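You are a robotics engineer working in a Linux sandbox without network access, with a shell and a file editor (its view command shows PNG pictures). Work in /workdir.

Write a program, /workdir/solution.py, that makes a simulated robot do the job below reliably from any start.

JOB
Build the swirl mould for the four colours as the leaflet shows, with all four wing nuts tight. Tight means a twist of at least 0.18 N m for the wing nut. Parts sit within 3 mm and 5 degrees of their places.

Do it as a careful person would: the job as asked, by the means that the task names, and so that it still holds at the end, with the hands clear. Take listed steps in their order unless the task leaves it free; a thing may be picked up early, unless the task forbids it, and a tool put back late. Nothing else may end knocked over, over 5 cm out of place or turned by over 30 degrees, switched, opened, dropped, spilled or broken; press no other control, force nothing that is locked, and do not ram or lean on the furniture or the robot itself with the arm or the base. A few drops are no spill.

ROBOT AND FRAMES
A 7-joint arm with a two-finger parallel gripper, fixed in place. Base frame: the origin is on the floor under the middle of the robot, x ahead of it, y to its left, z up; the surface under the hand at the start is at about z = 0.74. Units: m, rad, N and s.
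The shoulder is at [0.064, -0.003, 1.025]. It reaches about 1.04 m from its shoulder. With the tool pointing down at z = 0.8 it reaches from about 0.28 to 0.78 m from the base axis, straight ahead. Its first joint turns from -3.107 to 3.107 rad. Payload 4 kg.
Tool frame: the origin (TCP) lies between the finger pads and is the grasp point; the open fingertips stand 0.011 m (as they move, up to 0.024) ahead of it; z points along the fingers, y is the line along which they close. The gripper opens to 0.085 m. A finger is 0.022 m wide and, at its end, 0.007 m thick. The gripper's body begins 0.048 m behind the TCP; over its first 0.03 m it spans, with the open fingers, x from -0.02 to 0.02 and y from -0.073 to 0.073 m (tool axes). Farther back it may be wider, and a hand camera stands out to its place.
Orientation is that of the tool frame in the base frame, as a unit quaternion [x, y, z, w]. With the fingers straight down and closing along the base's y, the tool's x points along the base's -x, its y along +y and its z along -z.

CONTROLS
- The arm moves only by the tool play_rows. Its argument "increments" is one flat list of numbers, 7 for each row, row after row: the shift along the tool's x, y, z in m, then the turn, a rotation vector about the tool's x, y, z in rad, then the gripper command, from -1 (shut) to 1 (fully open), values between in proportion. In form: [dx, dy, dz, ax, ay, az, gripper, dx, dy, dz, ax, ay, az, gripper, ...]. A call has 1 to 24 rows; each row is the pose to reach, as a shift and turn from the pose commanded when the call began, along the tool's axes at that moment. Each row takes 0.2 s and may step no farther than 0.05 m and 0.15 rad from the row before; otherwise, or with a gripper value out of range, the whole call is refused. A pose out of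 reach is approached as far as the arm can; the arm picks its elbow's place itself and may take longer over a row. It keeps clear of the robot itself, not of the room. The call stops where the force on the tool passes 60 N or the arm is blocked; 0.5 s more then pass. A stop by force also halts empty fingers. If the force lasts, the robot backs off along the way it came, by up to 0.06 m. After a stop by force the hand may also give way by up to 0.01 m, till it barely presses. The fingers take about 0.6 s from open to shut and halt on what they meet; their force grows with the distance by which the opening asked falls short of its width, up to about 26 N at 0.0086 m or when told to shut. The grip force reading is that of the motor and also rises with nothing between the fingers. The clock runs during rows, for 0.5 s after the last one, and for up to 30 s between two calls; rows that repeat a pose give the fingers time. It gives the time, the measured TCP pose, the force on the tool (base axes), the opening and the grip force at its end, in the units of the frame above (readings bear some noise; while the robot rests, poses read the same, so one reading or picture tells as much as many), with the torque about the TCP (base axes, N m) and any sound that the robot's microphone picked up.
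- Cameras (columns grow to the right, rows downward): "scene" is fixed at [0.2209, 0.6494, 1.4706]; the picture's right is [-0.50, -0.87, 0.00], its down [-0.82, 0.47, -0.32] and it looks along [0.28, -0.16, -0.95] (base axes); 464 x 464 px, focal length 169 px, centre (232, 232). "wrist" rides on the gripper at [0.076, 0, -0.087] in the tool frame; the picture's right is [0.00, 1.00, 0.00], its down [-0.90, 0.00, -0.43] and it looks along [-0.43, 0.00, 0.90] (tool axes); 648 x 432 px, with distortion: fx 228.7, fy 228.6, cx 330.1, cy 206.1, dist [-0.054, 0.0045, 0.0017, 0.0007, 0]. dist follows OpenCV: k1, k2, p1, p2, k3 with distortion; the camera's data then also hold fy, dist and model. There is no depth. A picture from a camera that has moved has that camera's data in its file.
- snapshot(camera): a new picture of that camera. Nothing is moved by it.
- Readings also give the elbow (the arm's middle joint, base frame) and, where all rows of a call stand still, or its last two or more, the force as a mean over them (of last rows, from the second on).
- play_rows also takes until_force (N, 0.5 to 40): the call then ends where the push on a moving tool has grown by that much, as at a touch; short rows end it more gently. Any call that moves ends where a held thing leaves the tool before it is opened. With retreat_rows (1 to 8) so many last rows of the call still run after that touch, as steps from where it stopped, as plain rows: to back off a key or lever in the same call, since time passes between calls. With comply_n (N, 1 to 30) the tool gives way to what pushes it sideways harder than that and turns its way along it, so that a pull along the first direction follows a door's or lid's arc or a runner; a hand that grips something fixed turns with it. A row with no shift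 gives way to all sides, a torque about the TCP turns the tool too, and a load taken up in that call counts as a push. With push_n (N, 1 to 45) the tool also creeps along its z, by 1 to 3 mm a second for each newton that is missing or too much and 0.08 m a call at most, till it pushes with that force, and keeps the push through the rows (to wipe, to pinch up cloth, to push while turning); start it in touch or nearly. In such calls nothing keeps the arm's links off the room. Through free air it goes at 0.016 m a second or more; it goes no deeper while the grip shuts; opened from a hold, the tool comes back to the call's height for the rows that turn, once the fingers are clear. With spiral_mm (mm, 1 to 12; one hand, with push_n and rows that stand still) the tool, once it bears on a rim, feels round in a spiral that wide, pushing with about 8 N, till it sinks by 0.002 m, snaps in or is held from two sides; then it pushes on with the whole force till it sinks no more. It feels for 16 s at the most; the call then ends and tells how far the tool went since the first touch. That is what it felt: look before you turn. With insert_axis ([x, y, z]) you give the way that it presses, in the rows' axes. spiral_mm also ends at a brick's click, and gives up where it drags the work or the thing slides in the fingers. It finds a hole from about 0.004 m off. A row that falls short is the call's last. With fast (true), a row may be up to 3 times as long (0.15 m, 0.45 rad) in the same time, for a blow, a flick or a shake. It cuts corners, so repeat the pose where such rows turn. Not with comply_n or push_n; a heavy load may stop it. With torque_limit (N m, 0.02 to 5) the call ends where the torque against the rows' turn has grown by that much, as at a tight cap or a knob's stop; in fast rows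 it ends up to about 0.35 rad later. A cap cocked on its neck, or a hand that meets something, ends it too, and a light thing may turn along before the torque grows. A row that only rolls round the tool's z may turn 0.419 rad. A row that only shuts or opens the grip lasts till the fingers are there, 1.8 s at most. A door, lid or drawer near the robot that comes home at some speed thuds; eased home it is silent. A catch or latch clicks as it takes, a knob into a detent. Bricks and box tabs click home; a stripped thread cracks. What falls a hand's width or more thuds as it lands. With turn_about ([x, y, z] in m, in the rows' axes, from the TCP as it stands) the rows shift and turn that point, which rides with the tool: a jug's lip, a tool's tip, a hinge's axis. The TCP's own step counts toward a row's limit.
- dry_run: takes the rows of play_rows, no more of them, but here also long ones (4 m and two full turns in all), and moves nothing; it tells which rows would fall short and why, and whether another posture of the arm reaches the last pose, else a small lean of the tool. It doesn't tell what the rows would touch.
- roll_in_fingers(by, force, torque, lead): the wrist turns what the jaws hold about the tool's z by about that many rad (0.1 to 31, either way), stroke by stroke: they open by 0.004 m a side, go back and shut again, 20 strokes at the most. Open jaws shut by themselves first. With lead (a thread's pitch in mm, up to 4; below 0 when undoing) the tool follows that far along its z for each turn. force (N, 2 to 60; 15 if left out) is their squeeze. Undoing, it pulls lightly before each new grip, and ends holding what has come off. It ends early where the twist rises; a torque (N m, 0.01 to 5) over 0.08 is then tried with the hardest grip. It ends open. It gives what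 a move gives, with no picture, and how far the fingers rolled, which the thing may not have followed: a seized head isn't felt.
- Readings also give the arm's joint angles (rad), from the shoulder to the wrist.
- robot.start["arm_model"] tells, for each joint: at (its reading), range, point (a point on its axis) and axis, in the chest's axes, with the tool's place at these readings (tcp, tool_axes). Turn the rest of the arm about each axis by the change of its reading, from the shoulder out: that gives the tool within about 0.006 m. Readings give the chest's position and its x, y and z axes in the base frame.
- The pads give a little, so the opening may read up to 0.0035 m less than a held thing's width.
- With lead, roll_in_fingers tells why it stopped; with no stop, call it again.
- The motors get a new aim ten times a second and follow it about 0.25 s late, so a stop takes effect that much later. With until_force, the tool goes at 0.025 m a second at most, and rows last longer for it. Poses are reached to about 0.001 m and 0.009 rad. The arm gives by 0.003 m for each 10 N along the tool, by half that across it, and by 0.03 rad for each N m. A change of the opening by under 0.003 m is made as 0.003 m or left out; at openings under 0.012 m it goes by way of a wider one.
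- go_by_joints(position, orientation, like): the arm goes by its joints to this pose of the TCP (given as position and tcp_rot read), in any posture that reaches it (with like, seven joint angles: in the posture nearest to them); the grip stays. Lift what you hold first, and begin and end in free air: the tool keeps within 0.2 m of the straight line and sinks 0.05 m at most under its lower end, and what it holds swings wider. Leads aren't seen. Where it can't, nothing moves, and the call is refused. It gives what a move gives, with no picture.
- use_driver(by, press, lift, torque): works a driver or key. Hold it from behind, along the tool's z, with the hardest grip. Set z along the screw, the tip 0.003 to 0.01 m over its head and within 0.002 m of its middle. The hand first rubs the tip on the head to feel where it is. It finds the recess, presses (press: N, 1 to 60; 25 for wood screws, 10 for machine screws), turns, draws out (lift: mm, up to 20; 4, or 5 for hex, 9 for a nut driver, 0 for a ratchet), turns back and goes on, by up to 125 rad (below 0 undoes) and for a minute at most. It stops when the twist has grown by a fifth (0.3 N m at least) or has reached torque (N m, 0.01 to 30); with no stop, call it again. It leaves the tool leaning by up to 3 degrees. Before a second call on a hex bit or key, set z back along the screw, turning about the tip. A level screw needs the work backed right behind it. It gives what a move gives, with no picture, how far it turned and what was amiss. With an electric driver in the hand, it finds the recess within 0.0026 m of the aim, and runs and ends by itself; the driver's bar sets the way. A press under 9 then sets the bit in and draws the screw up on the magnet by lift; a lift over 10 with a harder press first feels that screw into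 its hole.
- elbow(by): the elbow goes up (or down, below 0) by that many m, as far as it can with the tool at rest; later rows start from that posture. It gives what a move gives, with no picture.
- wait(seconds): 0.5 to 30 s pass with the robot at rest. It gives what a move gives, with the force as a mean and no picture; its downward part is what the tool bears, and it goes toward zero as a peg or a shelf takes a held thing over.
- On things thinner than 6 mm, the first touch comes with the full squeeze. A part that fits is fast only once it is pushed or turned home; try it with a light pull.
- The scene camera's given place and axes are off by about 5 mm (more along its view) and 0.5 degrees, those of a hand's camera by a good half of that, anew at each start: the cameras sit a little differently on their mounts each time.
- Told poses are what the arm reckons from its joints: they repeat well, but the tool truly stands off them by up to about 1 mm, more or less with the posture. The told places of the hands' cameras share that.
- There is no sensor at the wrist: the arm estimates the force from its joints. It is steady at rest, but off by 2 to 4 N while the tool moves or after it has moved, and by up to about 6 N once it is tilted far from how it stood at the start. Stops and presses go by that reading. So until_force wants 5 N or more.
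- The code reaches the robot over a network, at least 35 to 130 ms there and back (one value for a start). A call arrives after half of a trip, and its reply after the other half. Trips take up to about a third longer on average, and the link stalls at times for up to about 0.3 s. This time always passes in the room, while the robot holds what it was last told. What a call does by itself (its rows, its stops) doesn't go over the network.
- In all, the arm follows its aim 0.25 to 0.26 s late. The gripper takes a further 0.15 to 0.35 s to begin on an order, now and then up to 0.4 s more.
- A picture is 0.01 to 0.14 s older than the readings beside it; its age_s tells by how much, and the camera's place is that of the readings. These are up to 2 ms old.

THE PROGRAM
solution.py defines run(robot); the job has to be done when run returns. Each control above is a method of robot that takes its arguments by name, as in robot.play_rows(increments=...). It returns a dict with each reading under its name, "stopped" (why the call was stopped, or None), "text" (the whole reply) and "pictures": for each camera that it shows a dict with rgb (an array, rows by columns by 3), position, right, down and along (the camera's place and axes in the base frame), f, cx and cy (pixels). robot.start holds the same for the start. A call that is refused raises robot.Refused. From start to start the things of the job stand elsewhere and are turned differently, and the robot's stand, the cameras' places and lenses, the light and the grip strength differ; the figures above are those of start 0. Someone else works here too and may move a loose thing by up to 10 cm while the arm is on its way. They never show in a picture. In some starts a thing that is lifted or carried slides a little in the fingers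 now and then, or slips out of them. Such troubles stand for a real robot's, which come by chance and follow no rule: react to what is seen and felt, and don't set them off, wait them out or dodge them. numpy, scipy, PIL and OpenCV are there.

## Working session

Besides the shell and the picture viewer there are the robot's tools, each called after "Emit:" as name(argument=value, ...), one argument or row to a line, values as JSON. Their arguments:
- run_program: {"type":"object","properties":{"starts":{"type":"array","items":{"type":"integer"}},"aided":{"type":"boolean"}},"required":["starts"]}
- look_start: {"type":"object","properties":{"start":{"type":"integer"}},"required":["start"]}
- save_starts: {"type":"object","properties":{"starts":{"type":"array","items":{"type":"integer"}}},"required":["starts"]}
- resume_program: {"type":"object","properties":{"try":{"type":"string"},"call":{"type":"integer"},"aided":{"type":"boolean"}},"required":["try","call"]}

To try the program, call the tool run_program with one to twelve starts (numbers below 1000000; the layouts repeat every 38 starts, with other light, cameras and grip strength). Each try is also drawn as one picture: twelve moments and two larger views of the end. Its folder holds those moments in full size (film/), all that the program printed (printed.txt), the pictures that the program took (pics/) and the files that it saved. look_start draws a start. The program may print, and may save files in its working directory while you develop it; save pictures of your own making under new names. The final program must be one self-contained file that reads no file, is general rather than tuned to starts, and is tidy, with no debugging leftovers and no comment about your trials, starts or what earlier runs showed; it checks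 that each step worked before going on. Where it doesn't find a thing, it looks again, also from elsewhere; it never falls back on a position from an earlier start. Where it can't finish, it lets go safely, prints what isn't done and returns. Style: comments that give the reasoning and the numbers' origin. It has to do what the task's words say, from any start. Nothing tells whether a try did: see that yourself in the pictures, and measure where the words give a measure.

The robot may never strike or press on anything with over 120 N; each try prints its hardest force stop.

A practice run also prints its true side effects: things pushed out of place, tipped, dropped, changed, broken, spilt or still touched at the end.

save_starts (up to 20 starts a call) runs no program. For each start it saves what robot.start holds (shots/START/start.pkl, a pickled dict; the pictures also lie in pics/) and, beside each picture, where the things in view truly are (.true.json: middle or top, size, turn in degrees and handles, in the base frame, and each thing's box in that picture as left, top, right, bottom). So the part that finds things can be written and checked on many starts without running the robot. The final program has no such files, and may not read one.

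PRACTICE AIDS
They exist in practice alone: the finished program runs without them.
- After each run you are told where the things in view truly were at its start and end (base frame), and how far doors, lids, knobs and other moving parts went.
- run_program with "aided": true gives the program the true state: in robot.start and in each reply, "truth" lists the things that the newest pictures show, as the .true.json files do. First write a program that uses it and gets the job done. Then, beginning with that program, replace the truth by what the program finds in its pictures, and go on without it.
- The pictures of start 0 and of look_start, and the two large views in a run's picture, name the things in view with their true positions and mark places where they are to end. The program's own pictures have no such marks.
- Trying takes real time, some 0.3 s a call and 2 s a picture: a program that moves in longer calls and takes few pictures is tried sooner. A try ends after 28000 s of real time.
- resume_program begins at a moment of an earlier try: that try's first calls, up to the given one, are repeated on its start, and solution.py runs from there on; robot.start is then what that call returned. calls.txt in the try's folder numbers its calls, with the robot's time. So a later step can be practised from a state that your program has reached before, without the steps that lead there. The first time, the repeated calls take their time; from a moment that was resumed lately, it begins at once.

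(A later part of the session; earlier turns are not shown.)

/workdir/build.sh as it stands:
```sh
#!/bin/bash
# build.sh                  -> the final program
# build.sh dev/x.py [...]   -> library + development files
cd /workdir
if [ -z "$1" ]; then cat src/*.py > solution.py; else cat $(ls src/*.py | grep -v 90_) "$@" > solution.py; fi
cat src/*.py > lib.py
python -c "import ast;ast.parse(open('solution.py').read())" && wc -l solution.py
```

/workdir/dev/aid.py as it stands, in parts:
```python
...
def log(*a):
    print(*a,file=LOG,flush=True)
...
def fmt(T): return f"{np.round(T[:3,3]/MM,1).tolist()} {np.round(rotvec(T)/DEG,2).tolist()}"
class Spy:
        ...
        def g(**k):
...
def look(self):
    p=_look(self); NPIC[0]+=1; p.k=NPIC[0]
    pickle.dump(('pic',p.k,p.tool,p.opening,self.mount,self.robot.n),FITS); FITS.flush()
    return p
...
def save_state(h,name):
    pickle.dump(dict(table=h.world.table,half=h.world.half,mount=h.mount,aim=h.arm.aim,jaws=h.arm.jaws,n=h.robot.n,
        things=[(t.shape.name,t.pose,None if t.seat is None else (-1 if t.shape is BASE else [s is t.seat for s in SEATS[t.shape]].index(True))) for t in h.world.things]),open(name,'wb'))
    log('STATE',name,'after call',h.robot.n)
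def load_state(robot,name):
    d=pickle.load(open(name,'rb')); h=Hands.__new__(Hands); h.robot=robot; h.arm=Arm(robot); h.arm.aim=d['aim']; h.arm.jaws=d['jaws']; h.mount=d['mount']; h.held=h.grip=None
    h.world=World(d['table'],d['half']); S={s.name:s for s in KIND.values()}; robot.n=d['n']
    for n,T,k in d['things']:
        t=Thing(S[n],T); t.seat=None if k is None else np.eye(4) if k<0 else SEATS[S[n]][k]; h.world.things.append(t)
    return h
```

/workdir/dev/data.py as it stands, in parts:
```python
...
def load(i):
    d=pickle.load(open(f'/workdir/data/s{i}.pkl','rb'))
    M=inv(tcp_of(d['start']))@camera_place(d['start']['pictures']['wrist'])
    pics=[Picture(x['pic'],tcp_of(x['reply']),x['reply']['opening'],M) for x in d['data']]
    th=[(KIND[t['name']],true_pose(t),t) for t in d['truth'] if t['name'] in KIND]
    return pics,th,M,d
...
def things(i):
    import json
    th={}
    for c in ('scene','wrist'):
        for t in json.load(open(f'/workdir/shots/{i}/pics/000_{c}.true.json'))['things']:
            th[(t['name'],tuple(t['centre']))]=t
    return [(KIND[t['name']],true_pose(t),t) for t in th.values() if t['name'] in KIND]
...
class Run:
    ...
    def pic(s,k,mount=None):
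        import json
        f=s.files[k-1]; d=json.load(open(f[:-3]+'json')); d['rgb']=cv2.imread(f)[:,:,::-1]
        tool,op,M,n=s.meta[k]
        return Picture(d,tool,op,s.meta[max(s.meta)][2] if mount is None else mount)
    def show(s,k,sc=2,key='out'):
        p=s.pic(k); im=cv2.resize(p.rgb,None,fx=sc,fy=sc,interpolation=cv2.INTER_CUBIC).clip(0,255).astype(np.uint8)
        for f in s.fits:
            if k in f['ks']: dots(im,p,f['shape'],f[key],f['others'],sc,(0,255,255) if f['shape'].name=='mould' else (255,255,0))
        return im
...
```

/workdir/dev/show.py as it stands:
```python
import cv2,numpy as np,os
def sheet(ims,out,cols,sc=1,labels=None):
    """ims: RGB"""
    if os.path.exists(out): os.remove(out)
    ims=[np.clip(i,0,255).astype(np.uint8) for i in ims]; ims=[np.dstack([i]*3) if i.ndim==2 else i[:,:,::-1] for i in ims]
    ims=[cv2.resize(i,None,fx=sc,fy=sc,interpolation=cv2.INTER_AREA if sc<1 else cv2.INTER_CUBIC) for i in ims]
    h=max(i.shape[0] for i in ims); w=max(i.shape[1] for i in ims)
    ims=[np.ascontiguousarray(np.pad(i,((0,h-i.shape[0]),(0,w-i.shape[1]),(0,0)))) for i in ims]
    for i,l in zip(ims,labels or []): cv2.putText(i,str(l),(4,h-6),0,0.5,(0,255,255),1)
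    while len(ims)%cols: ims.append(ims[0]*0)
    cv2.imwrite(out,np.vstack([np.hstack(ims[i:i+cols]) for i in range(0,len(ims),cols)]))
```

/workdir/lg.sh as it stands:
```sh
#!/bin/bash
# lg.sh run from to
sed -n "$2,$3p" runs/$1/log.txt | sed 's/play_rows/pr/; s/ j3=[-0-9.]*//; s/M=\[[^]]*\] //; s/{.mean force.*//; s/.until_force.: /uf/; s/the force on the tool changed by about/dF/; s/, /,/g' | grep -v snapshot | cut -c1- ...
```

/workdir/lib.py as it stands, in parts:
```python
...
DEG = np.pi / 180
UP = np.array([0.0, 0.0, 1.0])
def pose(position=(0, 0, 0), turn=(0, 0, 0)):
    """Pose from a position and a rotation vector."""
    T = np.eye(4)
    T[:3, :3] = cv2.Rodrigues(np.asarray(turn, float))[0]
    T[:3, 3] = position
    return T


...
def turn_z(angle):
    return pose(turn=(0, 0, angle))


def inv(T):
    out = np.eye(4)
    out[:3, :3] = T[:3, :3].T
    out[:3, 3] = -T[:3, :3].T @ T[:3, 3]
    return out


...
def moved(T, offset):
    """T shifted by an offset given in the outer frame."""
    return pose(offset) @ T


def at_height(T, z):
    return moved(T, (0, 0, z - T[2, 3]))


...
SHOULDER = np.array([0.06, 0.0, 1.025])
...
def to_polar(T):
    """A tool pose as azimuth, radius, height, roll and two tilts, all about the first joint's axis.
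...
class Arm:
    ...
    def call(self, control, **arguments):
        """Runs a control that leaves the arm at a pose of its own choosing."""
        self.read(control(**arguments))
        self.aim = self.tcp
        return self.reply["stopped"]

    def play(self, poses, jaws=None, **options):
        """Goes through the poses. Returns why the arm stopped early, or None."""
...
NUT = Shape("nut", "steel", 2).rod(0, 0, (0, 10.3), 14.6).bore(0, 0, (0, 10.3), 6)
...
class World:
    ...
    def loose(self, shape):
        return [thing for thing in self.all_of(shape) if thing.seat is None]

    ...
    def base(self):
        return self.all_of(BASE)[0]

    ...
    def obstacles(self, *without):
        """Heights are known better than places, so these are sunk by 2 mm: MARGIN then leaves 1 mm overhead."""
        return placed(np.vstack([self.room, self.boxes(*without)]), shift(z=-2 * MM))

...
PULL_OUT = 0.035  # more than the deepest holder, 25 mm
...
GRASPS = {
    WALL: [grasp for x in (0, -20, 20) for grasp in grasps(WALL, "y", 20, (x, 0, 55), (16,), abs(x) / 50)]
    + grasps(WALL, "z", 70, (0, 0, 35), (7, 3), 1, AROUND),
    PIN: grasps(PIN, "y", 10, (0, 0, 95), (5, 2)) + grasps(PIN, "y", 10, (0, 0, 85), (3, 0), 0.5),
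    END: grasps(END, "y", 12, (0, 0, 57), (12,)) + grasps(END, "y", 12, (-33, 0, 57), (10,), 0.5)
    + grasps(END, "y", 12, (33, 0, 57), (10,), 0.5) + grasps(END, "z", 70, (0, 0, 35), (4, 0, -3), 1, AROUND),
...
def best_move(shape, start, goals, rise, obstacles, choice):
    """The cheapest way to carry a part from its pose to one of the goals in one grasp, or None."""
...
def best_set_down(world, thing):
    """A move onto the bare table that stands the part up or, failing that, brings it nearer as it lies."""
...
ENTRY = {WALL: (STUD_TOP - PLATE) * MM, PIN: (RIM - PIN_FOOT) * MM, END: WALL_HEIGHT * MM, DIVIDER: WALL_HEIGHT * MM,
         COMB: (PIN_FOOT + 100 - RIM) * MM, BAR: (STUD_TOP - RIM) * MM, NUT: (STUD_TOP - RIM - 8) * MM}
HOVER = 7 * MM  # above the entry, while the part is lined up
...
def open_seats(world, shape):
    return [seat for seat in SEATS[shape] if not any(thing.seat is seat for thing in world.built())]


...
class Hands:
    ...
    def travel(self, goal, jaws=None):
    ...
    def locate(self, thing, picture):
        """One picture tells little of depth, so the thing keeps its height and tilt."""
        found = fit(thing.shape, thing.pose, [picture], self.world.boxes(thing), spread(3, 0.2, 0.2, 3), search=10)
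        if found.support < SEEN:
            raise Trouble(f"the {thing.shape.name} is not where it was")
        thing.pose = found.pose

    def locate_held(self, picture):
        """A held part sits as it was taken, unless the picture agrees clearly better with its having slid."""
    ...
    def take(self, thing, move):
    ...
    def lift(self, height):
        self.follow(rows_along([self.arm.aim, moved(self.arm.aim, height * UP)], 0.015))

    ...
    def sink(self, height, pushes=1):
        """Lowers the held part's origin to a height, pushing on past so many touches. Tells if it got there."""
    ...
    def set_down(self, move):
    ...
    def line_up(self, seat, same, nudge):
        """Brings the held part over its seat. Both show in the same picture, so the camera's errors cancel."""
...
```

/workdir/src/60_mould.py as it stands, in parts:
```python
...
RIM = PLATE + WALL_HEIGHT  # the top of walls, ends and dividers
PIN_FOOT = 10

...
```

```bash
cd /workdir && sed -i 's/^PIN_FOOT = 10/PIN_FOOT = 8/' src/60_mould.py && ./build.sh dev/aid.py dev/main1.py && cat > /tmp/n.py <<'E'
from data import *
for i in range(38):
    th=things(i)
    if __import__('os').path.exists(f'/workdir/data/s{i}.pkl'):
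        for x in load(i)[1]:
            if not any(y[0] is x[0] and np.linalg.norm(np.subtract(x[2]['centre'],y[2]['centre']))<0.004 for y in th): th.append(x)
    s=''
    for sh,T,t in th:
        if sh is NUT:
            c=np.array(t['centre']); s+=f" [r{np.hypot(*(c-SHOULDER)[:2]):.2f} z{(c[2]-.74)*1000:.0f} t{t['tilt']:.0f}]"
    print(i,s)
E
cd dev && PYTHONPATH=. python /tmp/n.py; python - <<'E'
import json
for t in json.load(open('/workdir/shots/0/pics/000_scene.true.json'))['things']:
    if t['name']=='wing nut': print(t)
E
```

```text
1284 solution.py
{'name': 'wing nut', 'centre': [0.391, 0.164, 0.747], 'size': [0.035, 0.015, 0.021], 'yaw': 158.0, 'tilt': 90, 'foot_top_z': [0.74, 0.755]}
{'name': 'wing nut', 'centre': [0.574, 0.161, 0.755], 'size': [0.035, 0.015, 0.021], 'yaw': -156.0, 'tilt': 90, 'foot_top_z': [0.748, 0.763]}
{'name': 'wing nut', 'centre': [0.404, 0.219, 0.747], 'size': [0.035, 0.015, 0.021], 'yaw': 117.0, 'tilt': 90, 'foot_top_z': [0.74, 0.755]}Traceback (most recent call last):
  File "/tmp/n.py", line 1, in <module>
    from data import *
  File "/workdir/dev/data.py", line 2, in <module>
    from lib import *
  File "/workdir/lib.py", line 7, in <module>
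    import cv2
ModuleNotFoundError: No module named 'cv2'
```

View /workdir/runs/015_start0/film.png

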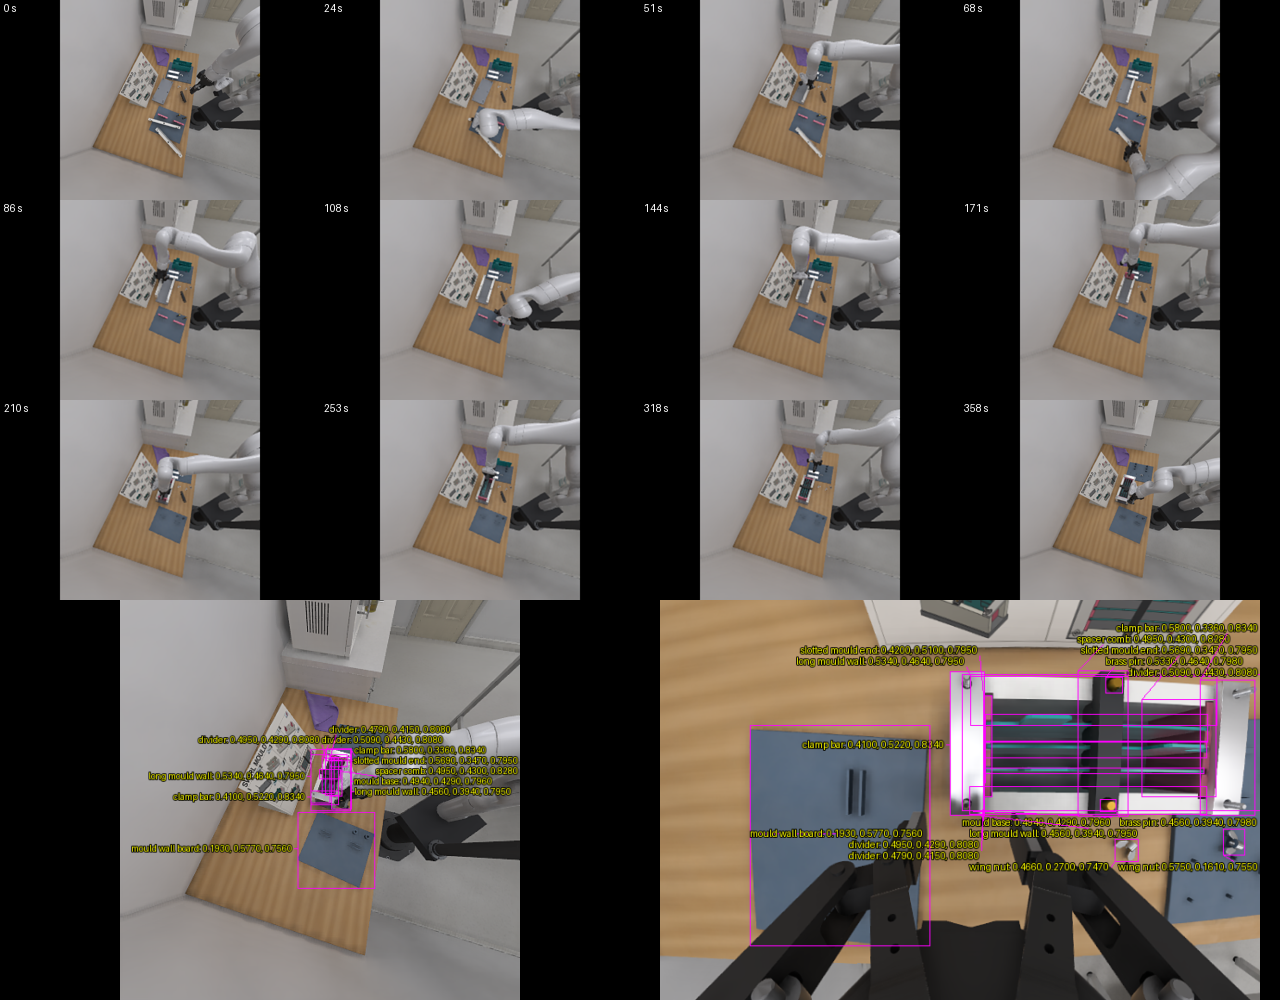

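```bash
cd /workdir/dev && cp /tmp/n.py tmp_n.py && python tmp_n.py; cat sim.py
```

```text
0  [r0.37 z7 t90] [r0.54 z15 t90] [r0.41 z7 t90] [r0.49 z7 t90]
1  [r0.40 z7 t90] [r0.57 z15 t90] [r0.57 z7 t90] [r0.41 z7 t90]
2  [r0.37 z7 t90] [r0.51 z18 t0] [r0.42 z7 t90] [r0.51 z7 t90]
3  [r0.73 z7 t90] [r0.55 z15 t90] [r0.79 z7 t90] [r0.47 z7 t90]
4  [r0.49 z7 t90] [r0.43 z7 t90] [r0.57 z18 t0] [r0.51 z15 t90]
5  [r0.55 z7 t90] [r0.62 z15 t90] [r0.45 z7 t90] [r0.70 z7 t90]
6  [r0.76 z7 t90] [r0.59 z18 t0] [r0.50 z7 t90] [r0.53 z15 t90]
7  [r0.40 z7 t90] [r0.60 z18 t0] [r0.51 z7 t90] [r0.42 z7 t90]
8  [r0.76 z15 t90] [r0.56 z15 t90] [r0.42 z7 t90] [r0.46 z7 t90]
9  [r0.37 z7 t90] [r0.51 z18 t0] [r0.48 z7 t90] [r0.63 z7 t90]
10  [r0.41 z7 t90] [r0.55 z18 t0] [r0.41 z7 t90] [r0.73 z7 t90]
11  [r0.44 z7 t90] [r0.62 z15 t90] [r0.39 z7 t90] [r0.53 z7 t90]
12  [r0.41 z7 t90] [r0.30 z7 t90] [r0.80 z7 t90] [r0.61 z15 t90]
13  [r0.34 z7 t90] [r0.50 z15 t90] [r0.35 z7 t90] [r0.41 z7 t90]
14  [r0.69 z7 t105] [r0.62 z18 t0] [r0.51 z15 t90] [r0.47 z7 t90]
15  [r0.48 z7 t90] [r0.55 z18 t0] [r0.54 z7 t90]
16  [r0.33 z7 t90]
17  [r0.45 z7 t90] [r0.53 z7 t96] [r0.41 z7 t90] [r0.65 z15 t90]
18  [r0.51 z15 t90] [r0.38 z7 t90] [r0.46 z7 t90] [r0.55 z18 t0]
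19  [r0.52 z8 t128] [r0.61 z18 t0] [r0.53 z7 t90] [r0.83 z7 t90]
20  [r0.49 z7 t90] [r0.51 z18 t0] [r0.44 z7 t90]
21  [r0.51 z15 t90] [r0.37 z7 t90] [r0.72 z7 t90]
22  [r0.36 z15 t90] [r0.48 z18 t0] [r0.31 z7 t90] [r0.31 z7 t90]
23  [r0.36 z7 t90] [r0.62 z15 t90] [r0.49 z7 t90]
24  [r0.28 z7 t90] [r0.45 z18 t0] [r0.26 z7 t90]
25  [r0.42 z7 t90] [r0.48 z18 t0] [r0.36 z7 t90]
26  [r0.47 z7 t90] [r0.58 z15 t90] [r0.41 z7 t90]
27  [r0.37 z7 t90] [r0.51 z18 t0] [r0.48 z7 t90]
28  [r0.48 z7 t90] [r0.57 z15 t90] [r0.34 z7 t90] [r0.80 z7 t90]
29  [r0.40 z7 t90] [r0.56 z15 t90] [r0.45 z7 t90]
30  [r0.45 z7 t90] [r0.57 z18 t0] [r0.47 z7 t90]
31  [r0.70 z7 t90] [r0.48 z7 t113] [r0.64 z15 t90] [r0.77 z8 t128]
32  [r0.50 z7 t90] [r0.38 z7 t90] [r0.35 z7 t90]
33  [r0.58 z18 t0] [r0.44 z10 t114] [r0.51 z7 t90] [r0.83 z7 t90]
34  [r0.74 z7 t90] [r0.59 z18 t0] [r0.81 z7 t90]
35  [r0.41 z9 t82] [r0.53 z15 t90] [r0.36 z7 t90]
36  [r0.42 z7 t90] [r0.54 z15 t90] [r0.47 z7 t90] [r0.41 z15 t90]
37  [r0.76 z7 t90] [r0.53 z18 t0] [r0.33 z7 t90]
from data import *
import time
def lean(T): return np.degrees(np.arccos(np.clip(-T[2,2],-1,1)))
def one(i):
    w=true_world(i); out=[]; t0=time.time(); at=[from_polar(heading(w.table[:3,0]),0.5,1.05,0)]
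    def do(t,m,tag):
        ob=w.obstacles(t); A=m.take.part@m.grasp.pose; B=m.leave.part@m.grasp.pose
        r1=route(at[0],A@shift(z=-STAND_OFF),hand(m.take.opening),w.obstacles())
        rise=PULL_OUT if tag else ENTRY[t.shape]+HOVER
        r2=route(moved(A,PULL_OUT*UP),moved(B,rise*UP),np.vstack([hand(m.grasp.width),placed(t.shape.boxes,inv(m.grasp.pose))]),ob)
        at[0]=B@shift(z=-STAND_OFF); t.pose=m.leave.part
        out.append(f"{t.shape.name[0]}{tag}{lean(A):.0f}/{lean(B):.0f}"+('' if r1 else '!R1')+('' if r2 else '!R2'))
    def stage(t):
        m=best_set_down(w,t)
        if not m: out.append(t.shape.name+'!NOSTAGE'); return False
        do(t,m,'s')
        up=t.pose[2,2]
        if up>0.85: t.pose=resting(t.shape,pose(t.pose[:3,3],(0,0,heading(t.pose[:3,0]))))
        return True
    for shape in SEATS:
        tries=0
        while w.loose(shape) and open_seats(w,shape) and tries<8:
            if w.built(WALL) and stud_reach(w.base.pose)>SCREW_REACH:
                mov=w.loose(NUT)+w.loose(COMB); path=haul_path(w,mov)
                if path is None: out.append('!NOHAUL'); return out,w
                w.keep_out=np.vstack([placed(BASE.boxes[:1],T) for T in path])
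                for t in mov:
                    if clearance(t.boxes,w.keep_out)<0.004: stage(t)
                d=gap(w.base.pose,path[-1]); out.append(f'H{d[0]*1000:.0f},{d[1]/DEG:.0f}'); w.move_mould(path[-1]); w.keep_out=NO_BOXES
            opts=[]
            for t in w.loose(shape):
                for seat in open_seats(w,shape):
                    for drop in ((0,0.045) if shape is WALL else (0,)):
                        goals=[moved(w.base.pose@seat,drop*UP)]; ch=GRASPS[shape]
                        if shape is NUT: goals=[goals[0]@turn_z(a*DEG) for a in range(0,180,30)]; ch=[g for g in ch if g.pose[2,2]<-0.999 and g.width>0.03]
                        m=best_move(shape,t.pose,goals,ENTRY[shape]+HOVER-drop,w.obstacles(t),ch)
                        if m: opts.append((m.cost-(100 if drop else 0),t,seat,m)); break
            if opts:
                c,t,seat,m=min(opts,key=lambda o:o[0]); do(t,m,''); t.seat=seat; t.pose=upright_like(t,w.base.pose@seat)
            else:
                tries+=1
                if not any(stage(t) for t in w.loose(shape)): break
        if w.loose(shape): out.append('!LEFT_'+shape.name); return out,w
    out.append(f'{time.time()-t0:.0f}s')
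    return out,w
if __name__=='__main__':
    from multiprocessing import Pool
    L=[int(a) for a in sys.argv[1:]] or range(38)
    def f(i): return ' '.join(one(i)[0])
    with Pool(2) as p:
        for i,o in zip(L,p.imap(f,L)): print(i,o,flush=True)
```

```bash
cd /workdir && cat > dev/nut1.py <<'E'
def run(robot):
    robot=Spy(robot); h=load_state(robot,'/workdir/runs/015_start0/state13.pkl'); w=h.world
    for t in w.loose(NUT): log(fmt(t.pose))
    for t in sorted(w.loose(NUT),key=lambda t:abs(np.hypot(*(t.pose[:3,3]-SHOULDER)[:2])-0.45)):
        m=best_set_down(w,t)
        log('=====',fmt(m.grasp.pose),fmt(m.take.part),fmt(m.leave.part),m.take.opening,m.leave.opening)
        h.take(t,m); h.lift(PULL_OUT); h.set_down(m); h.locate(t,h.look())
        save_state(h,'stateA.pkl')
        break
    seat=open_seats(w,NUT)[0]
    ch=[g for g in GRASPS[NUT] if g.pose[2,2]<-0.999 and g.width>0.03]
    m=best_move(NUT,t.pose,[w.base.pose@seat@turn_z(a*DEG) for a in range(0,180,30)],ENTRY[NUT]+HOVER,w.obstacles(t),ch)
    log('=====',fmt(m.grasp.pose),fmt(m.take.part),fmt(m.leave.part),m.take.opening,m.leave.opening)
    h.take(t,m); h.lift(PULL_OUT); h.locate_held(h.look())
    log('grip',fmt(h.grip))
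    pickle.dump((h.grip,w.things.index(t)),open('held.pkl','wb'))
    save_state(h,'stateB.pkl')
E
./build.sh dev/aid.py dev/nut1.py
```

```text
1279 solution.py
```

Emit:
resume_program(
  try="015_start0",
  call=236,
  aided=true,
)

```text
start 0: the program ran to its end; ended at 405 s after 23 calls; force stops 0; side effects: swirl nut3 is still touched; picture: runs/016_start0/film.png
truly, at the start (base frame, m): mould base middle [0.511, 0.451, 0.796], turned 126.0 degrees; brass pin middle [0.161, 0.432, 0.798], turned -52.0 degrees; brass pin middle [0.208, 0.469, 0.798], turned -52.0 degrees; long mould wall middle [0.077, 0.659, 0.782], turned 15.0 degrees; long mould wall middle [0.215, 0.617, 0.783], turned 45.0 degrees; slotted mould end middle [0.155, 0.504, 0.783], turned 38.0 degrees; slotted mould end middle [0.273, 0.596, 0.783], turned 38.0 degrees; divider middle [0.642, 0.13, 0.796], turned 45.0 degrees; divider middle [0.669, 0.103, 0.796], turned -135.0 degrees; divider middle [0.696, 0.076, 0.796], turned 45.0 degrees; spacer comb middle [0.342, 0.305, 0.754], turned 164.0 degrees; clamp bar middle [0.605, 0.266, 0.76], turned -45.0 degrees; clamp bar middle [0.651, 0.22, 0.76], turned -45.0 degrees; wing nut middle [0.391, 0.164, 0.747], turned 158.0 degrees; wing nut middle [0.574, 0.161, 0.755], turned -156.0 degrees; wing nut middle [0.404, 0.219, 0.747], turned 117.0 degrees
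truly, at the end (base frame, m): mould base middle [0.494, 0.429, 0.796], turned 132.0 degrees; long mould wall middle [0.534, 0.464, 0.795], turned 132.0 degrees; long mould wall middle [0.456, 0.394, 0.795], turned -48.0 degrees; slotted mould end middle [0.569, 0.347, 0.795], turned 42.0 degrees; slotted mould end middle [0.42, 0.51, 0.795], turned -138.0 degrees; divider middle [0.509, 0.443, 0.808], turned 132.0 degrees; divider middle [0.495, 0.429, 0.808], turned -48.0 degrees; divider middle [0.479, 0.415, 0.808], turned 133.0 degrees; spacer comb middle [0.495, 0.43, 0.828], turned -138.0 degrees; clamp bar middle [0.41, 0.522, 0.834], turned -47.0 degrees; clamp bar middle [0.58, 0.336, 0.834], turned -48.0 degrees; wing nut middle [0.322, 0.381, 0.786], turned 39.0 degrees; mould wall board middle [0.193, 0.577, 0.756], turned -52.0 degrees; divider board middle [0.623, 0.149, 0.753], turned -45.0 degrees; swirl mould leaflet middle [0.648, 0.608, 0.873], turned -47.0 degrees
```

```bash
cd /workdir && ./lg.sh 016_start0 1 100 170; cd dev; python - <<'E'
from data import *
r=Run('016_start0')
ims=[r.show(k,3)[500:1100,600:1350] for k in r.meta]
sheet(ims,'/workdir/v/a.png',3,0.7)
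E
```

```text
[387.4,152.9,747.3] [22.86,114.94,114.94]
[579.4,149.1,754.0] [25.14,-118.28,-110.04]
[394.6,213.1,747.1] [57.28,91.42,85.92]
[477.1,268.4,747.0] [69.74,-73.4,-69.08]
===== [-0.0,-22.8,23.3] [-83.74,-83.74,-58.63] [477.1,268.4,747.0] [-72.96,-69.31,66.74] [322.6,378.5,742.3] [-8.77,21.17,-133.63] 0.0566 0.0566
#237 pr 24  t=366.2 p=[0.4289,0.2775,0.8981] F=[-2.0,-0.2,-1.1] op=0.0568 ff=0.0  
#238 pr 5  t=367.8 p=[0.4295,0.2715,0.8239] F=[-1.9,0.9,0.6] op=0.0568 ff=0.0  
   fit nut p1 n=153 s=0.76 d=[1.1,0.0,-1.3] [0.01,0.1,0.0]
#240 pr 1  t=368.6 p=[0.4407,0.272,0.8007] F=[-2.8,0.8,0.0] op=0.0568 ff=0.1  
#241 pr 6 {uf7} t=370.6 p=[0.4544,0.2715,0.7687] F=[-2.7,-0.8,0.4] op=0.0568 ff=0.0  
#242 pr 5  t=372.8 p=[0.4544,0.271,0.7687] F=[-1.5,-0.9,-0.6] op=0.0347 ff=25.5  
#243 pr 4  t=374.1 p=[0.4543,0.2708,0.8034] F=[-3.1,-0.6,0.1] op=0.0347 ff=26.1  
#244 pr 24  t=379.5 p=[0.3778,0.3466,0.9093] F=[-1.9,0.3,1.1] op=0.0347 ff=25.5  
#245 pr 20  t=384.2 p=[0.313,0.3888,0.8059] F=[-2.3,0.0,-0.8] op=0.0347 ff=25.4  
   fit nut p2 n=152 s=0.68 d=[-0.0,-0.5,-0.2] [0.06,0.07,-0.01]
   fit nut p2 n=152 s=0.82 d=[-0.1,-1.3,1.7] [3.07,0.17,-0.09]
#247 pr 1  t=385.0 p=[0.3136,0.3877,0.7801] F=[-3.5,0.0,1.6] op=0.0347 ff=25.4  
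#248 pr 2 {uf7} t=386.0 p=[0.3137,0.3873,0.7704] F=[-3.7,1.1,5.4] op=0.0347 ff=25.8  
#249 pr 5  t=388.4 p=[0.3136,0.3873,0.7704] F=[-2.8,1.8,1.0] op=0.0568 ff=0.0  
#250 pr 4  t=389.7 p=[0.2818,0.42,0.8082] F=[-2.9,0.6,-0.5] op=0.0568 ff=0.1  
   fit nut p3 n=151 s=0.74 d=[-1.5,-2.1,0.0] [0.01,0.02,-4.63]
STATE stateA.pkl after call 251
===== [-0.0,-0.0,31.2] [-127.28,127.28,0.0] [322.3,380.9,740.0] [0.03,-0.01,-139.93] [618.6,370.8,838.2] [0.05,-0.07,132.48] 0.0566 0.0566
#252 pr 24  t=395.2 p=[0.3108,0.3932,0.9033] F=[-3.2,1.8,1.2] op=0.0568 ff=0.1  
#253 pr 13  t=398.3 p=[0.3223,0.3812,0.8309] F=[-3.3,-0.2,0.7] op=0.0568 ff=0.0  
   fit nut p4 n=151 s=0.83 d=[-0.1,0.6,0.0] [0.02,0.0,-1.18]
#255 pr 1  t=399.3 p=[0.3227,0.38,0.8062] F=[-2.1,-0.1,1.5] op=0.0568 ff=0.0  
#256 pr 6 {uf7} t=401.3 p=[0.3227,0.3809,0.7711] F=[-2.1,-0.2,0.0] op=0.0568 ff=0.0  
#257 pr 5  t=403.6 p=[0.3228,0.3807,0.7712] F=[-2.2,-0.4,-0.1] op=0.0347 ff=25.5  
#258 pr 4  t=405.1 p=[0.3228,0.3809,0.8067] F=[-2.0,0.3,0.3] op=0.0347 ff=26.0  
   fit nut p5 n=152 s=0.82 d=[0.0,-0.4,-0.1] [0.08,0.01,-0.01]
   fit nut p5 n=152 s=0.81 d=[0.0,-0.7,1.0] [1.6,0.04,-0.01]
grip [0.4,-0.0,31.2] [127.26,-127.24,-0.04]
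STATE stateB.pkl after call 259
```

View /workdir/v/a.png

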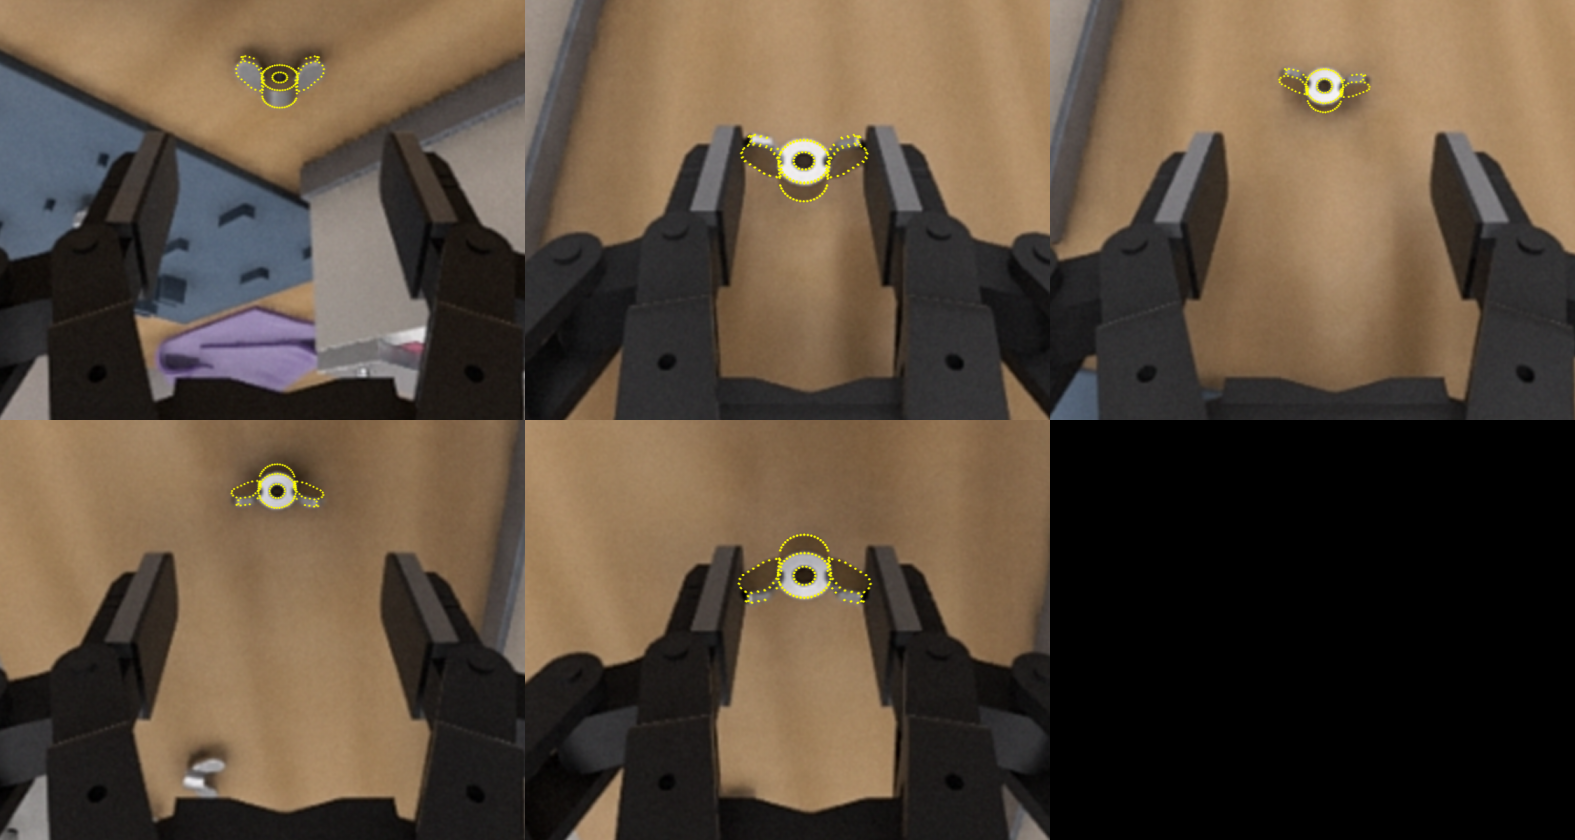

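```bash
cd /workdir && cat > dev/nut2.py <<'E'
def run(robot):
    robot=Spy(robot); h=load_state(robot,'/workdir/runs/016_start0/stateB.pkl'); w=h.world
    h.grip,k=pickle.load(open('/workdir/runs/016_start0/held.pkl','rb')); h.taken=h.grip; h.held=t=w.things[k]
    seat=open_seats(w,NUT)[0]
    # roll so that the last joint has room
    best=min((turn_z(a*DEG) for a in range(0,360,10)),key=lambda S:abs(to_polar(w.base.pose@seat@S@inv(h.grip))[3]-90*DEG))
    h.travel(moved(w.base.pose@seat@best,(ENTRY[NUT]+HOVER+0.015)*UP)@inv(h.grip))
    home=h.line_up(seat,best,np.zeros(3))
    log('home',fmt(home),'entry',home[2,3]+ENTRY[NUT],h.arm.reply['joint angles'])
    pickle.dump((h.grip,k,home),open('held.pkl','wb')); save_state(h,'stateC.pkl')
    log(h.sink(home[2,3]+ENTRY[NUT]-0.006), fmt(h.arm.tcp@h.grip)); log(h.arm.reply['text'])
    h.look()
    h.arm.play([h.arm.aim]*5,push_n=5); log(fmt(h.arm.tcp@h.grip)); log(h.arm.reply['text'])
    h.arm.aim=at_height(h.arm.aim,h.arm.tcp[2,3])
    for k in range(2):
        h.arm.play([h.arm.aim@turn_z(a*0.2) for a in range(1,9)],push_n=5); log(fmt(h.arm.tcp@h.grip)); log(h.arm.reply['text'])
        h.arm.aim=at_height(h.arm.aim,h.arm.tcp[2,3])
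    h.look()
E
./build.sh dev/aid.py dev/nut2.py; tail -2 runs/016_start0/calls.txt
```

```text
1280 solution.py
258 405.1 s play_rows
259 405.2 s snapshot
```

Emit:
resume_program(
  try="016_start0",
  call=259,
  aided=true,
)

```text
start 0: the program ran to its end; ended at 419 s after 10 calls; force stops 0; side effects: swirl nut3 is still touched; picture: runs/017_start0/film.png
truly, at the start (base frame, m): mould base middle [0.511, 0.451, 0.796], turned 126.0 degrees; brass pin middle [0.161, 0.432, 0.798], turned -52.0 degrees; brass pin middle [0.208, 0.469, 0.798], turned -52.0 degrees; long mould wall middle [0.077, 0.659, 0.782], turned 15.0 degrees; long mould wall middle [0.215, 0.617, 0.783], turned 45.0 degrees; slotted mould end middle [0.155, 0.504, 0.783], turned 38.0 degrees; slotted mould end middle [0.273, 0.596, 0.783], turned 38.0 degrees; divider middle [0.642, 0.13, 0.796], turned 45.0 degrees; divider middle [0.669, 0.103, 0.796], turned -135.0 degrees; divider middle [0.696, 0.076, 0.796], turned 45.0 degrees; spacer comb middle [0.342, 0.305, 0.754], turned 164.0 degrees; clamp bar middle [0.605, 0.266, 0.76], turned -45.0 degrees; clamp bar middle [0.651, 0.22, 0.76], turned -45.0 degrees; wing nut middle [0.391, 0.164, 0.747], turned 158.0 degrees; wing nut middle [0.574, 0.161, 0.755], turned -156.0 degrees; wing nut middle [0.404, 0.219, 0.747], turned 117.0 degrees
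truly, at the end (base frame, m): mould base middle [0.495, 0.429, 0.796], turned 132.0 degrees; long mould wall middle [0.534, 0.464, 0.795], turned 132.0 degrees; long mould wall middle [0.456, 0.393, 0.795], turned -48.0 degrees; slotted mould end middle [0.569, 0.347, 0.795], turned 42.0 degrees; slotted mould end middle [0.42, 0.51, 0.795], turned -138.0 degrees; divider middle [0.51, 0.443, 0.808], turned 132.0 degrees; divider middle [0.495, 0.428, 0.808], turned -48.0 degrees; divider middle [0.479, 0.415, 0.808], turned 132.0 degrees; spacer comb middle [0.495, 0.43, 0.828], turned -138.0 degrees; clamp bar middle [0.41, 0.522, 0.834], turned -47.0 degrees; clamp bar middle [0.58, 0.336, 0.834], turned -48.0 degrees; wing nut middle [0.391, 0.164, 0.747], turned 158.0 degrees; wing nut middle [0.575, 0.161, 0.755], turned -156.0 degrees; wing nut middle [0.404, 0.219, 0.747], turned 117.0 degrees; wing nut middle [0.618, 0.371, 0.854], turned -150.0 degrees; swirl mould leaflet middle [0.648, 0.608, 0.873], turned -47.0 degrees
```

```bash
cd /workdir && cat runs/017_start0/log.txt | cut -c1-700; cd dev; python - <<'E'
from data import *
r=Run('017_start0')
ims=[cv2.resize(r.pic(k).rgb[200:340,240:420],None,fx=4,fy=4,interpolation=cv2.INTER_CUBIC) for k in r.meta]
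sheet(ims,'/workdir/v/a.png',2,1)
E
```

```text
#260 play_rows 15  t=408.8 p=[0.619, 0.3703, 0.9058] F=[-1.1, 1.1, 0.6] M=[-0.07, -0.19, -0.16] op=0.0347 ff=25.6 j3=-0.185  
#261 snapshot
   fit nut p1 n=152 s=0.83 d=[-0.1, -0.1, 0.1] [0.06, -0.0, 0.03]
   fit nut p1 n=152 s=0.80 d=[-0.0, -0.4, 1.2] [1.53, -0.0, 0.03]
   fit mould p1 n=685 s=0.73 d=[-0.3, 0.4, 0.3] [-0.01, 0.01, 0.02]
#262 play_rows 1  t=409.6 p=[0.6189, 0.3697, 0.8905] F=[-2.7, 0.1, 2.2] M=[-0.06, -0.39, 0.06] op=0.0347 ff=25.5 j3=-0.187  
#263 snapshot
   fit nut p2 n=152 s=0.83 d=[-0.0, -0.0, 0.1] [0.07, -0.01, -0.01]
   fit nut p2 n=152 s=0.82 d=[-0.0, -0.4, 1.1] [1.58, -0.01, 0.01]
   fit mould p2 n=640 s=0.67 d=[0.0, -0.3, 0.7] [-0.0, 0.01, -0.09]
home [618.7, 370.4, 838.5] [0.01, -0.01, -147.61] entry 0.852534652106125 [0.527, 1.03, -0.187, 0.689, 0.161, 1.429, 1.492]
STATE stateC.pkl after call 263
#264 play_rows 3 {'until_force': 7} t=410.9 p=[0.6183, 0.37, 0.8752] F=[-3.3, 0.0, -0.1] M=[0.15, -0.35, 0.01] op=0.0347 ff=25.5 j3=-0.187  
True [618.1, 370.5, 844.1] [0.01, 0.19, -147.4]
time_s: 410.9
position: [0.6183, 0.37, 0.8752]
tcp_rot: [0.48, 0.877, 0.001, -0.001]
force: [-3.3, 0.0, -0.1]
ft_torque: [0.15, -0.35, 0.01]
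opening: 0.0347
finger_force: 25.5
joint angles: [0.525, 1.04, -0.187, 0.717, 0.162, 1.395, 1.491]
elbow: [0.3759, 0.177, 1.239]
joints allow a turn about the tool's z of: [4.887, -1.745]
chest position: [0.0, -0.0, 1.0246]
chest axes: [[1.0, 0.0, 0.0], [0.0, 1.0, 0.0], [0.0, 0.0, 1.0]]
#265 snapshot
#266 play_rows 5 {'push_n': 5} t=412.6 p=[0.6183, 0.37, 0.8752] F=[-4.1, -0.8, 5.3] M=[0.08, -0.2, 0.02] op=0.0347 ff=25.2 j3=-0.187  {'mean force': [-4.0, -0.83, 4.19]}
[618.1, 370.4, 844.1] [0.12, 0.08, -147.4]
time_s: 412.6
position: [0.6183, 0.37, 0.8752]
tcp_rot: [0.48, 0.877, 0.001, 0.0]
force: [-4.1, -0.8, 5.3]
mean force: [-4.0, -0.83, 4.19]
ft_torque: [0.08, -0.2, 0.02]
opening: 0.0347
finger_force: 25.2
joint angles: [0.525, 1.038, -0.187, 0.719, 0.162, 1.393, 1.489]
elbow: [0.3759, 0.177, 1.239]
joints allow a turn about the tool's z of: [4.887, -1.745]
chest position: [-0.0001, -0.0001, 1.0246]
chest axes: [[1.0, 0.0, 0.0001], [0.0, 1.0, 0.0001], [-0.0001, -0.0001, 1.0]]
#267 play_rows 8 {'push_n': 5} t=415.5 p=[0.6178, 0.3701, 0.875] F=[-4.9, 0.1, 4.0] M=[-0.08, -0.12, 0.12] op=0.0347 ff=25.7 j3=0.094  
[618.3, 370.4, 843.9] [-0.09, -0.27, 120.95]
time_s: 415.5
position: [0.6178, 0.3701, 0.875]
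tcp_rot: [0.964, 0.267, 0.002, -0.001]
force: [-4.9, 0.1, 4.0]
ft_torque: [-0.08, -0.12, 0.12]
opening: 0.0347
finger_force: 25.7
joint angles: [0.614, 1.023, 0.094, 0.737, -0.084, 1.381, -0.009]
elbow: [0.3571, 0.2029, 1.2429]
joints allow a turn about the tool's z of: [3.316, -3.316]
chest position: [-0.0001, -0.0, 1.0246]
chest axes: [[1.0, 0.0, 0.0001], [0.0, 1.0, 0.0], [-0.0001, 0.0, 1.0]]
#268 play_rows 8 {'push_n': 5} t=418.4 p=[0.6181, 0.3705, 0.8746] F=[-5.8, -0.5, 3.6] M=[-0.01, -0.33, -0.02] op=0.0347 ff=25.9 j3=0.374  
[618.3, 370.0, 843.5] [-0.14, 0.01, 29.32]
time_s: 418.4
position: [0.6181, 0.3705, 0.8746]
tcp_rot: [0.863, -0.505, 0.001, 0.001]
force: [-5.8, -0.5, 3.6]
ft_torque: [-0.01, -0.33, -0.02]
opening: 0.0347
finger_force: 25.9
joint angles: [0.702, 1.038, 0.374, 0.733, -0.325, 1.412, -1.51]
elbow: [0.3419, 0.23, 1.2361]
joints allow a turn about the tool's z of: [1.745, -4.887]
chest position: [-0.0001, -0.0, 1.0246]
chest axes: [[1.0, 0.0, 0.0001], [0.0, 1.0, 0.0001], [-0.0001, -0.0001, 1.0]]
#269 snapshot
```

View /workdir/v/a.png

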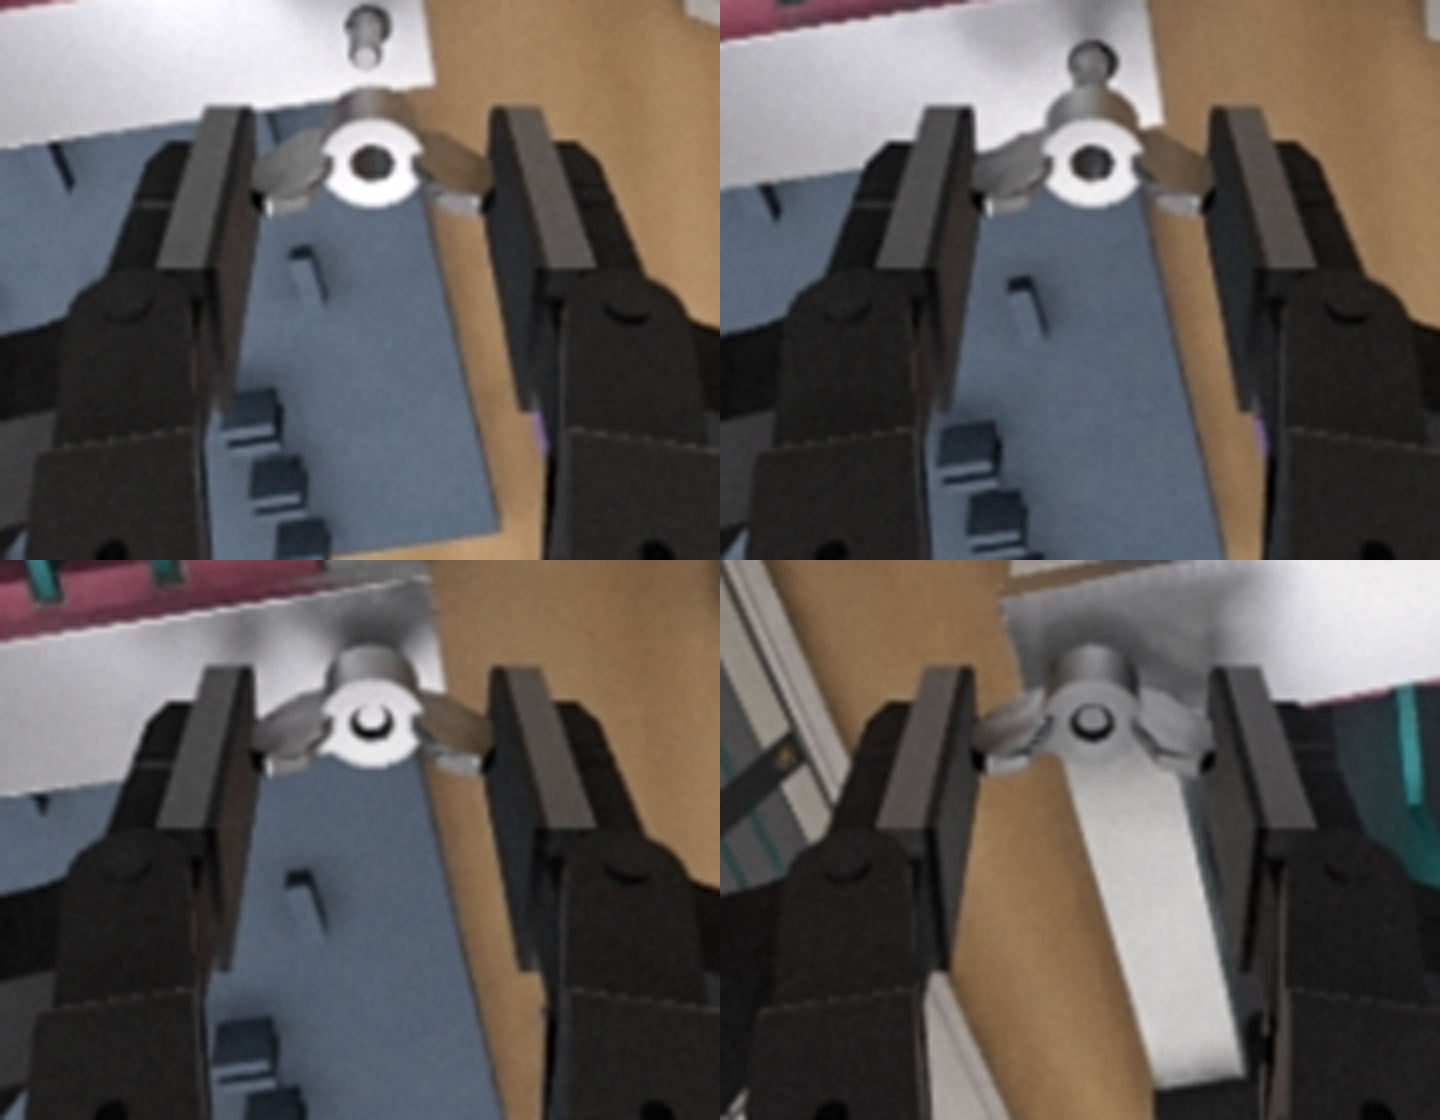

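```bash
cd /workdir && cat > dev/nut3.py <<'E'
def run(robot):
    robot=Spy(robot); h=load_state(robot,'/workdir/runs/017_start0/stateC.pkl'); w=h.world
    h.grip,k,home=pickle.load(open('/workdir/runs/017_start0/held.pkl','rb')); h.taken=h.grip; h.held=t=w.things[k]
    for k in range(3):
        h.arm.call(robot.roll_in_fingers,by=20,lead=1.0,torque=0.3,force=15); log(h.arm.reply['text'])
        h.look()
        if h.arm.reply['stopped']: break
E
./build.sh dev/aid.py dev/nut3.py
```

```text
1269 solution.py
```

Emit:
resume_program(
  try="017_start0",
  call=269,
  aided=true,
)

```text
start 0: the program ran to its end; ended at 598 s after 6 calls; force stops 0; side effects: swirl nut3 is still touched; picture: runs/018_start0/film.png
truly, at the start (base frame, m): mould base middle [0.511, 0.451, 0.796], turned 126.0 degrees; brass pin middle [0.161, 0.432, 0.798], turned -52.0 degrees; brass pin middle [0.208, 0.469, 0.798], turned -52.0 degrees; long mould wall middle [0.077, 0.659, 0.782], turned 15.0 degrees; long mould wall middle [0.215, 0.617, 0.783], turned 45.0 degrees; slotted mould end middle [0.155, 0.504, 0.783], turned 38.0 degrees; slotted mould end middle [0.273, 0.596, 0.783], turned 38.0 degrees; divider middle [0.642, 0.13, 0.796], turned 45.0 degrees; divider middle [0.669, 0.103, 0.796], turned -135.0 degrees; divider middle [0.696, 0.076, 0.796], turned 45.0 degrees; spacer comb middle [0.342, 0.305, 0.754], turned 164.0 degrees; clamp bar middle [0.605, 0.266, 0.76], turned -45.0 degrees; clamp bar middle [0.651, 0.22, 0.76], turned -45.0 degrees; wing nut middle [0.391, 0.164, 0.747], turned 158.0 degrees; wing nut middle [0.574, 0.161, 0.755], turned -156.0 degrees; wing nut middle [0.404, 0.219, 0.747], turned 117.0 degrees
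truly, at the end (base frame, m): mould base middle [0.495, 0.429, 0.796], turned 132.0 degrees; long mould wall middle [0.534, 0.464, 0.795], turned 132.0 degrees; long mould wall middle [0.456, 0.393, 0.795], turned -48.0 degrees; slotted mould end middle [0.569, 0.347, 0.795], turned 42.0 degrees; slotted mould end middle [0.42, 0.51, 0.795], turned -138.0 degrees; divider middle [0.51, 0.443, 0.808], turned 132.0 degrees; divider middle [0.495, 0.428, 0.808], turned -48.0 degrees; divider middle [0.479, 0.415, 0.808], turned 132.0 degrees; spacer comb middle [0.495, 0.43, 0.828], turned -138.0 degrees; clamp bar middle [0.41, 0.522, 0.834], turned -48.0 degrees; clamp bar middle [0.58, 0.336, 0.834], turned -48.0 degrees; wing nut middle [0.391, 0.164, 0.747], turned 158.0 degrees; wing nut middle [0.575, 0.161, 0.755], turned -156.0 degrees; wing nut middle [0.404, 0.219, 0.747], turned 117.0 degrees; wing nut middle [0.618, 0.371, 0.848], turned -2.0 degrees; swirl mould leaflet middle [0.648, 0.608, 0.873], turned -47.0 degrees
```

```bash
cd /workdir && cat runs/018_start0/log.txt | grep -v "^chest\|^elbow\|^joint\|^opening\|^finger\|^time\|^tcp\|^posi\|^force\|^ft_" | cut -c1-900; cd dev; python - <<'E'
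from data import *
r=Run('018_start0')
ims=[cv2.resize(r.pic(k).rgb[200:340,240:420],None,fx=3,fy=3,interpolation=cv2.INTER_CUBIC) for k in r.meta]
sheet(ims,'/workdir/v/a.png',3,1)
E
```

```text
#264 roll_in_fingers 0 {'by': 20, 'lead': 1.0, 'torque': 0.3, 'force': 15} t=480.5 p=[0.6184, 0.3704, 0.8744] F=[-3.0, 0.0, 1.9] M=[0.02, -0.28, -0.04] op=0.052 ff=0.0 j3=0.492  {'mean force': [-2.89, 0.02, 1.89], 'fingers rolled': 13.963, 'strokes': 5}
mean force: [-2.89, 0.02, 1.89]
strokes: 5
#265 snapshot
#266 roll_in_fingers 0 {'by': 20, 'lead': 1.0, 'torque': 0.3, 'force': 15} t=540.2 p=[0.6181, 0.3706, 0.8727] F=[-3.2, 1.3, 1.8] M=[-0.2, -0.43, -0.12] op=0.052 ff=0.1 j3=0.452  {'mean force': [-3.18, 1.22, 1.91], 'fingers rolled': 12.392, 'strokes': 5}
mean force: [-3.18, 1.22, 1.91]
strokes: 5
#267 snapshot
#268 roll_in_fingers 0 {'by': 20, 'lead': 1.0, 'torque': 0.3, 'force': 15} t=598.0 p=[0.6172, 0.3704, 0.8686] F=[-2.4, 1.2, 2.7] M=[-0.11, -0.24, -0.01] op=0.0147 ff=26.3 j3=0.065 the grip shut on nothing {'mean force': [-2.14, 1.26, 2.84], 'fingers rolled': 8.29, 'strokes': 4}
mean force: [-2.14, 1.26, 2.84]
strokes: 4
stopped: the grip shut on nothing
#269 snapshot
```

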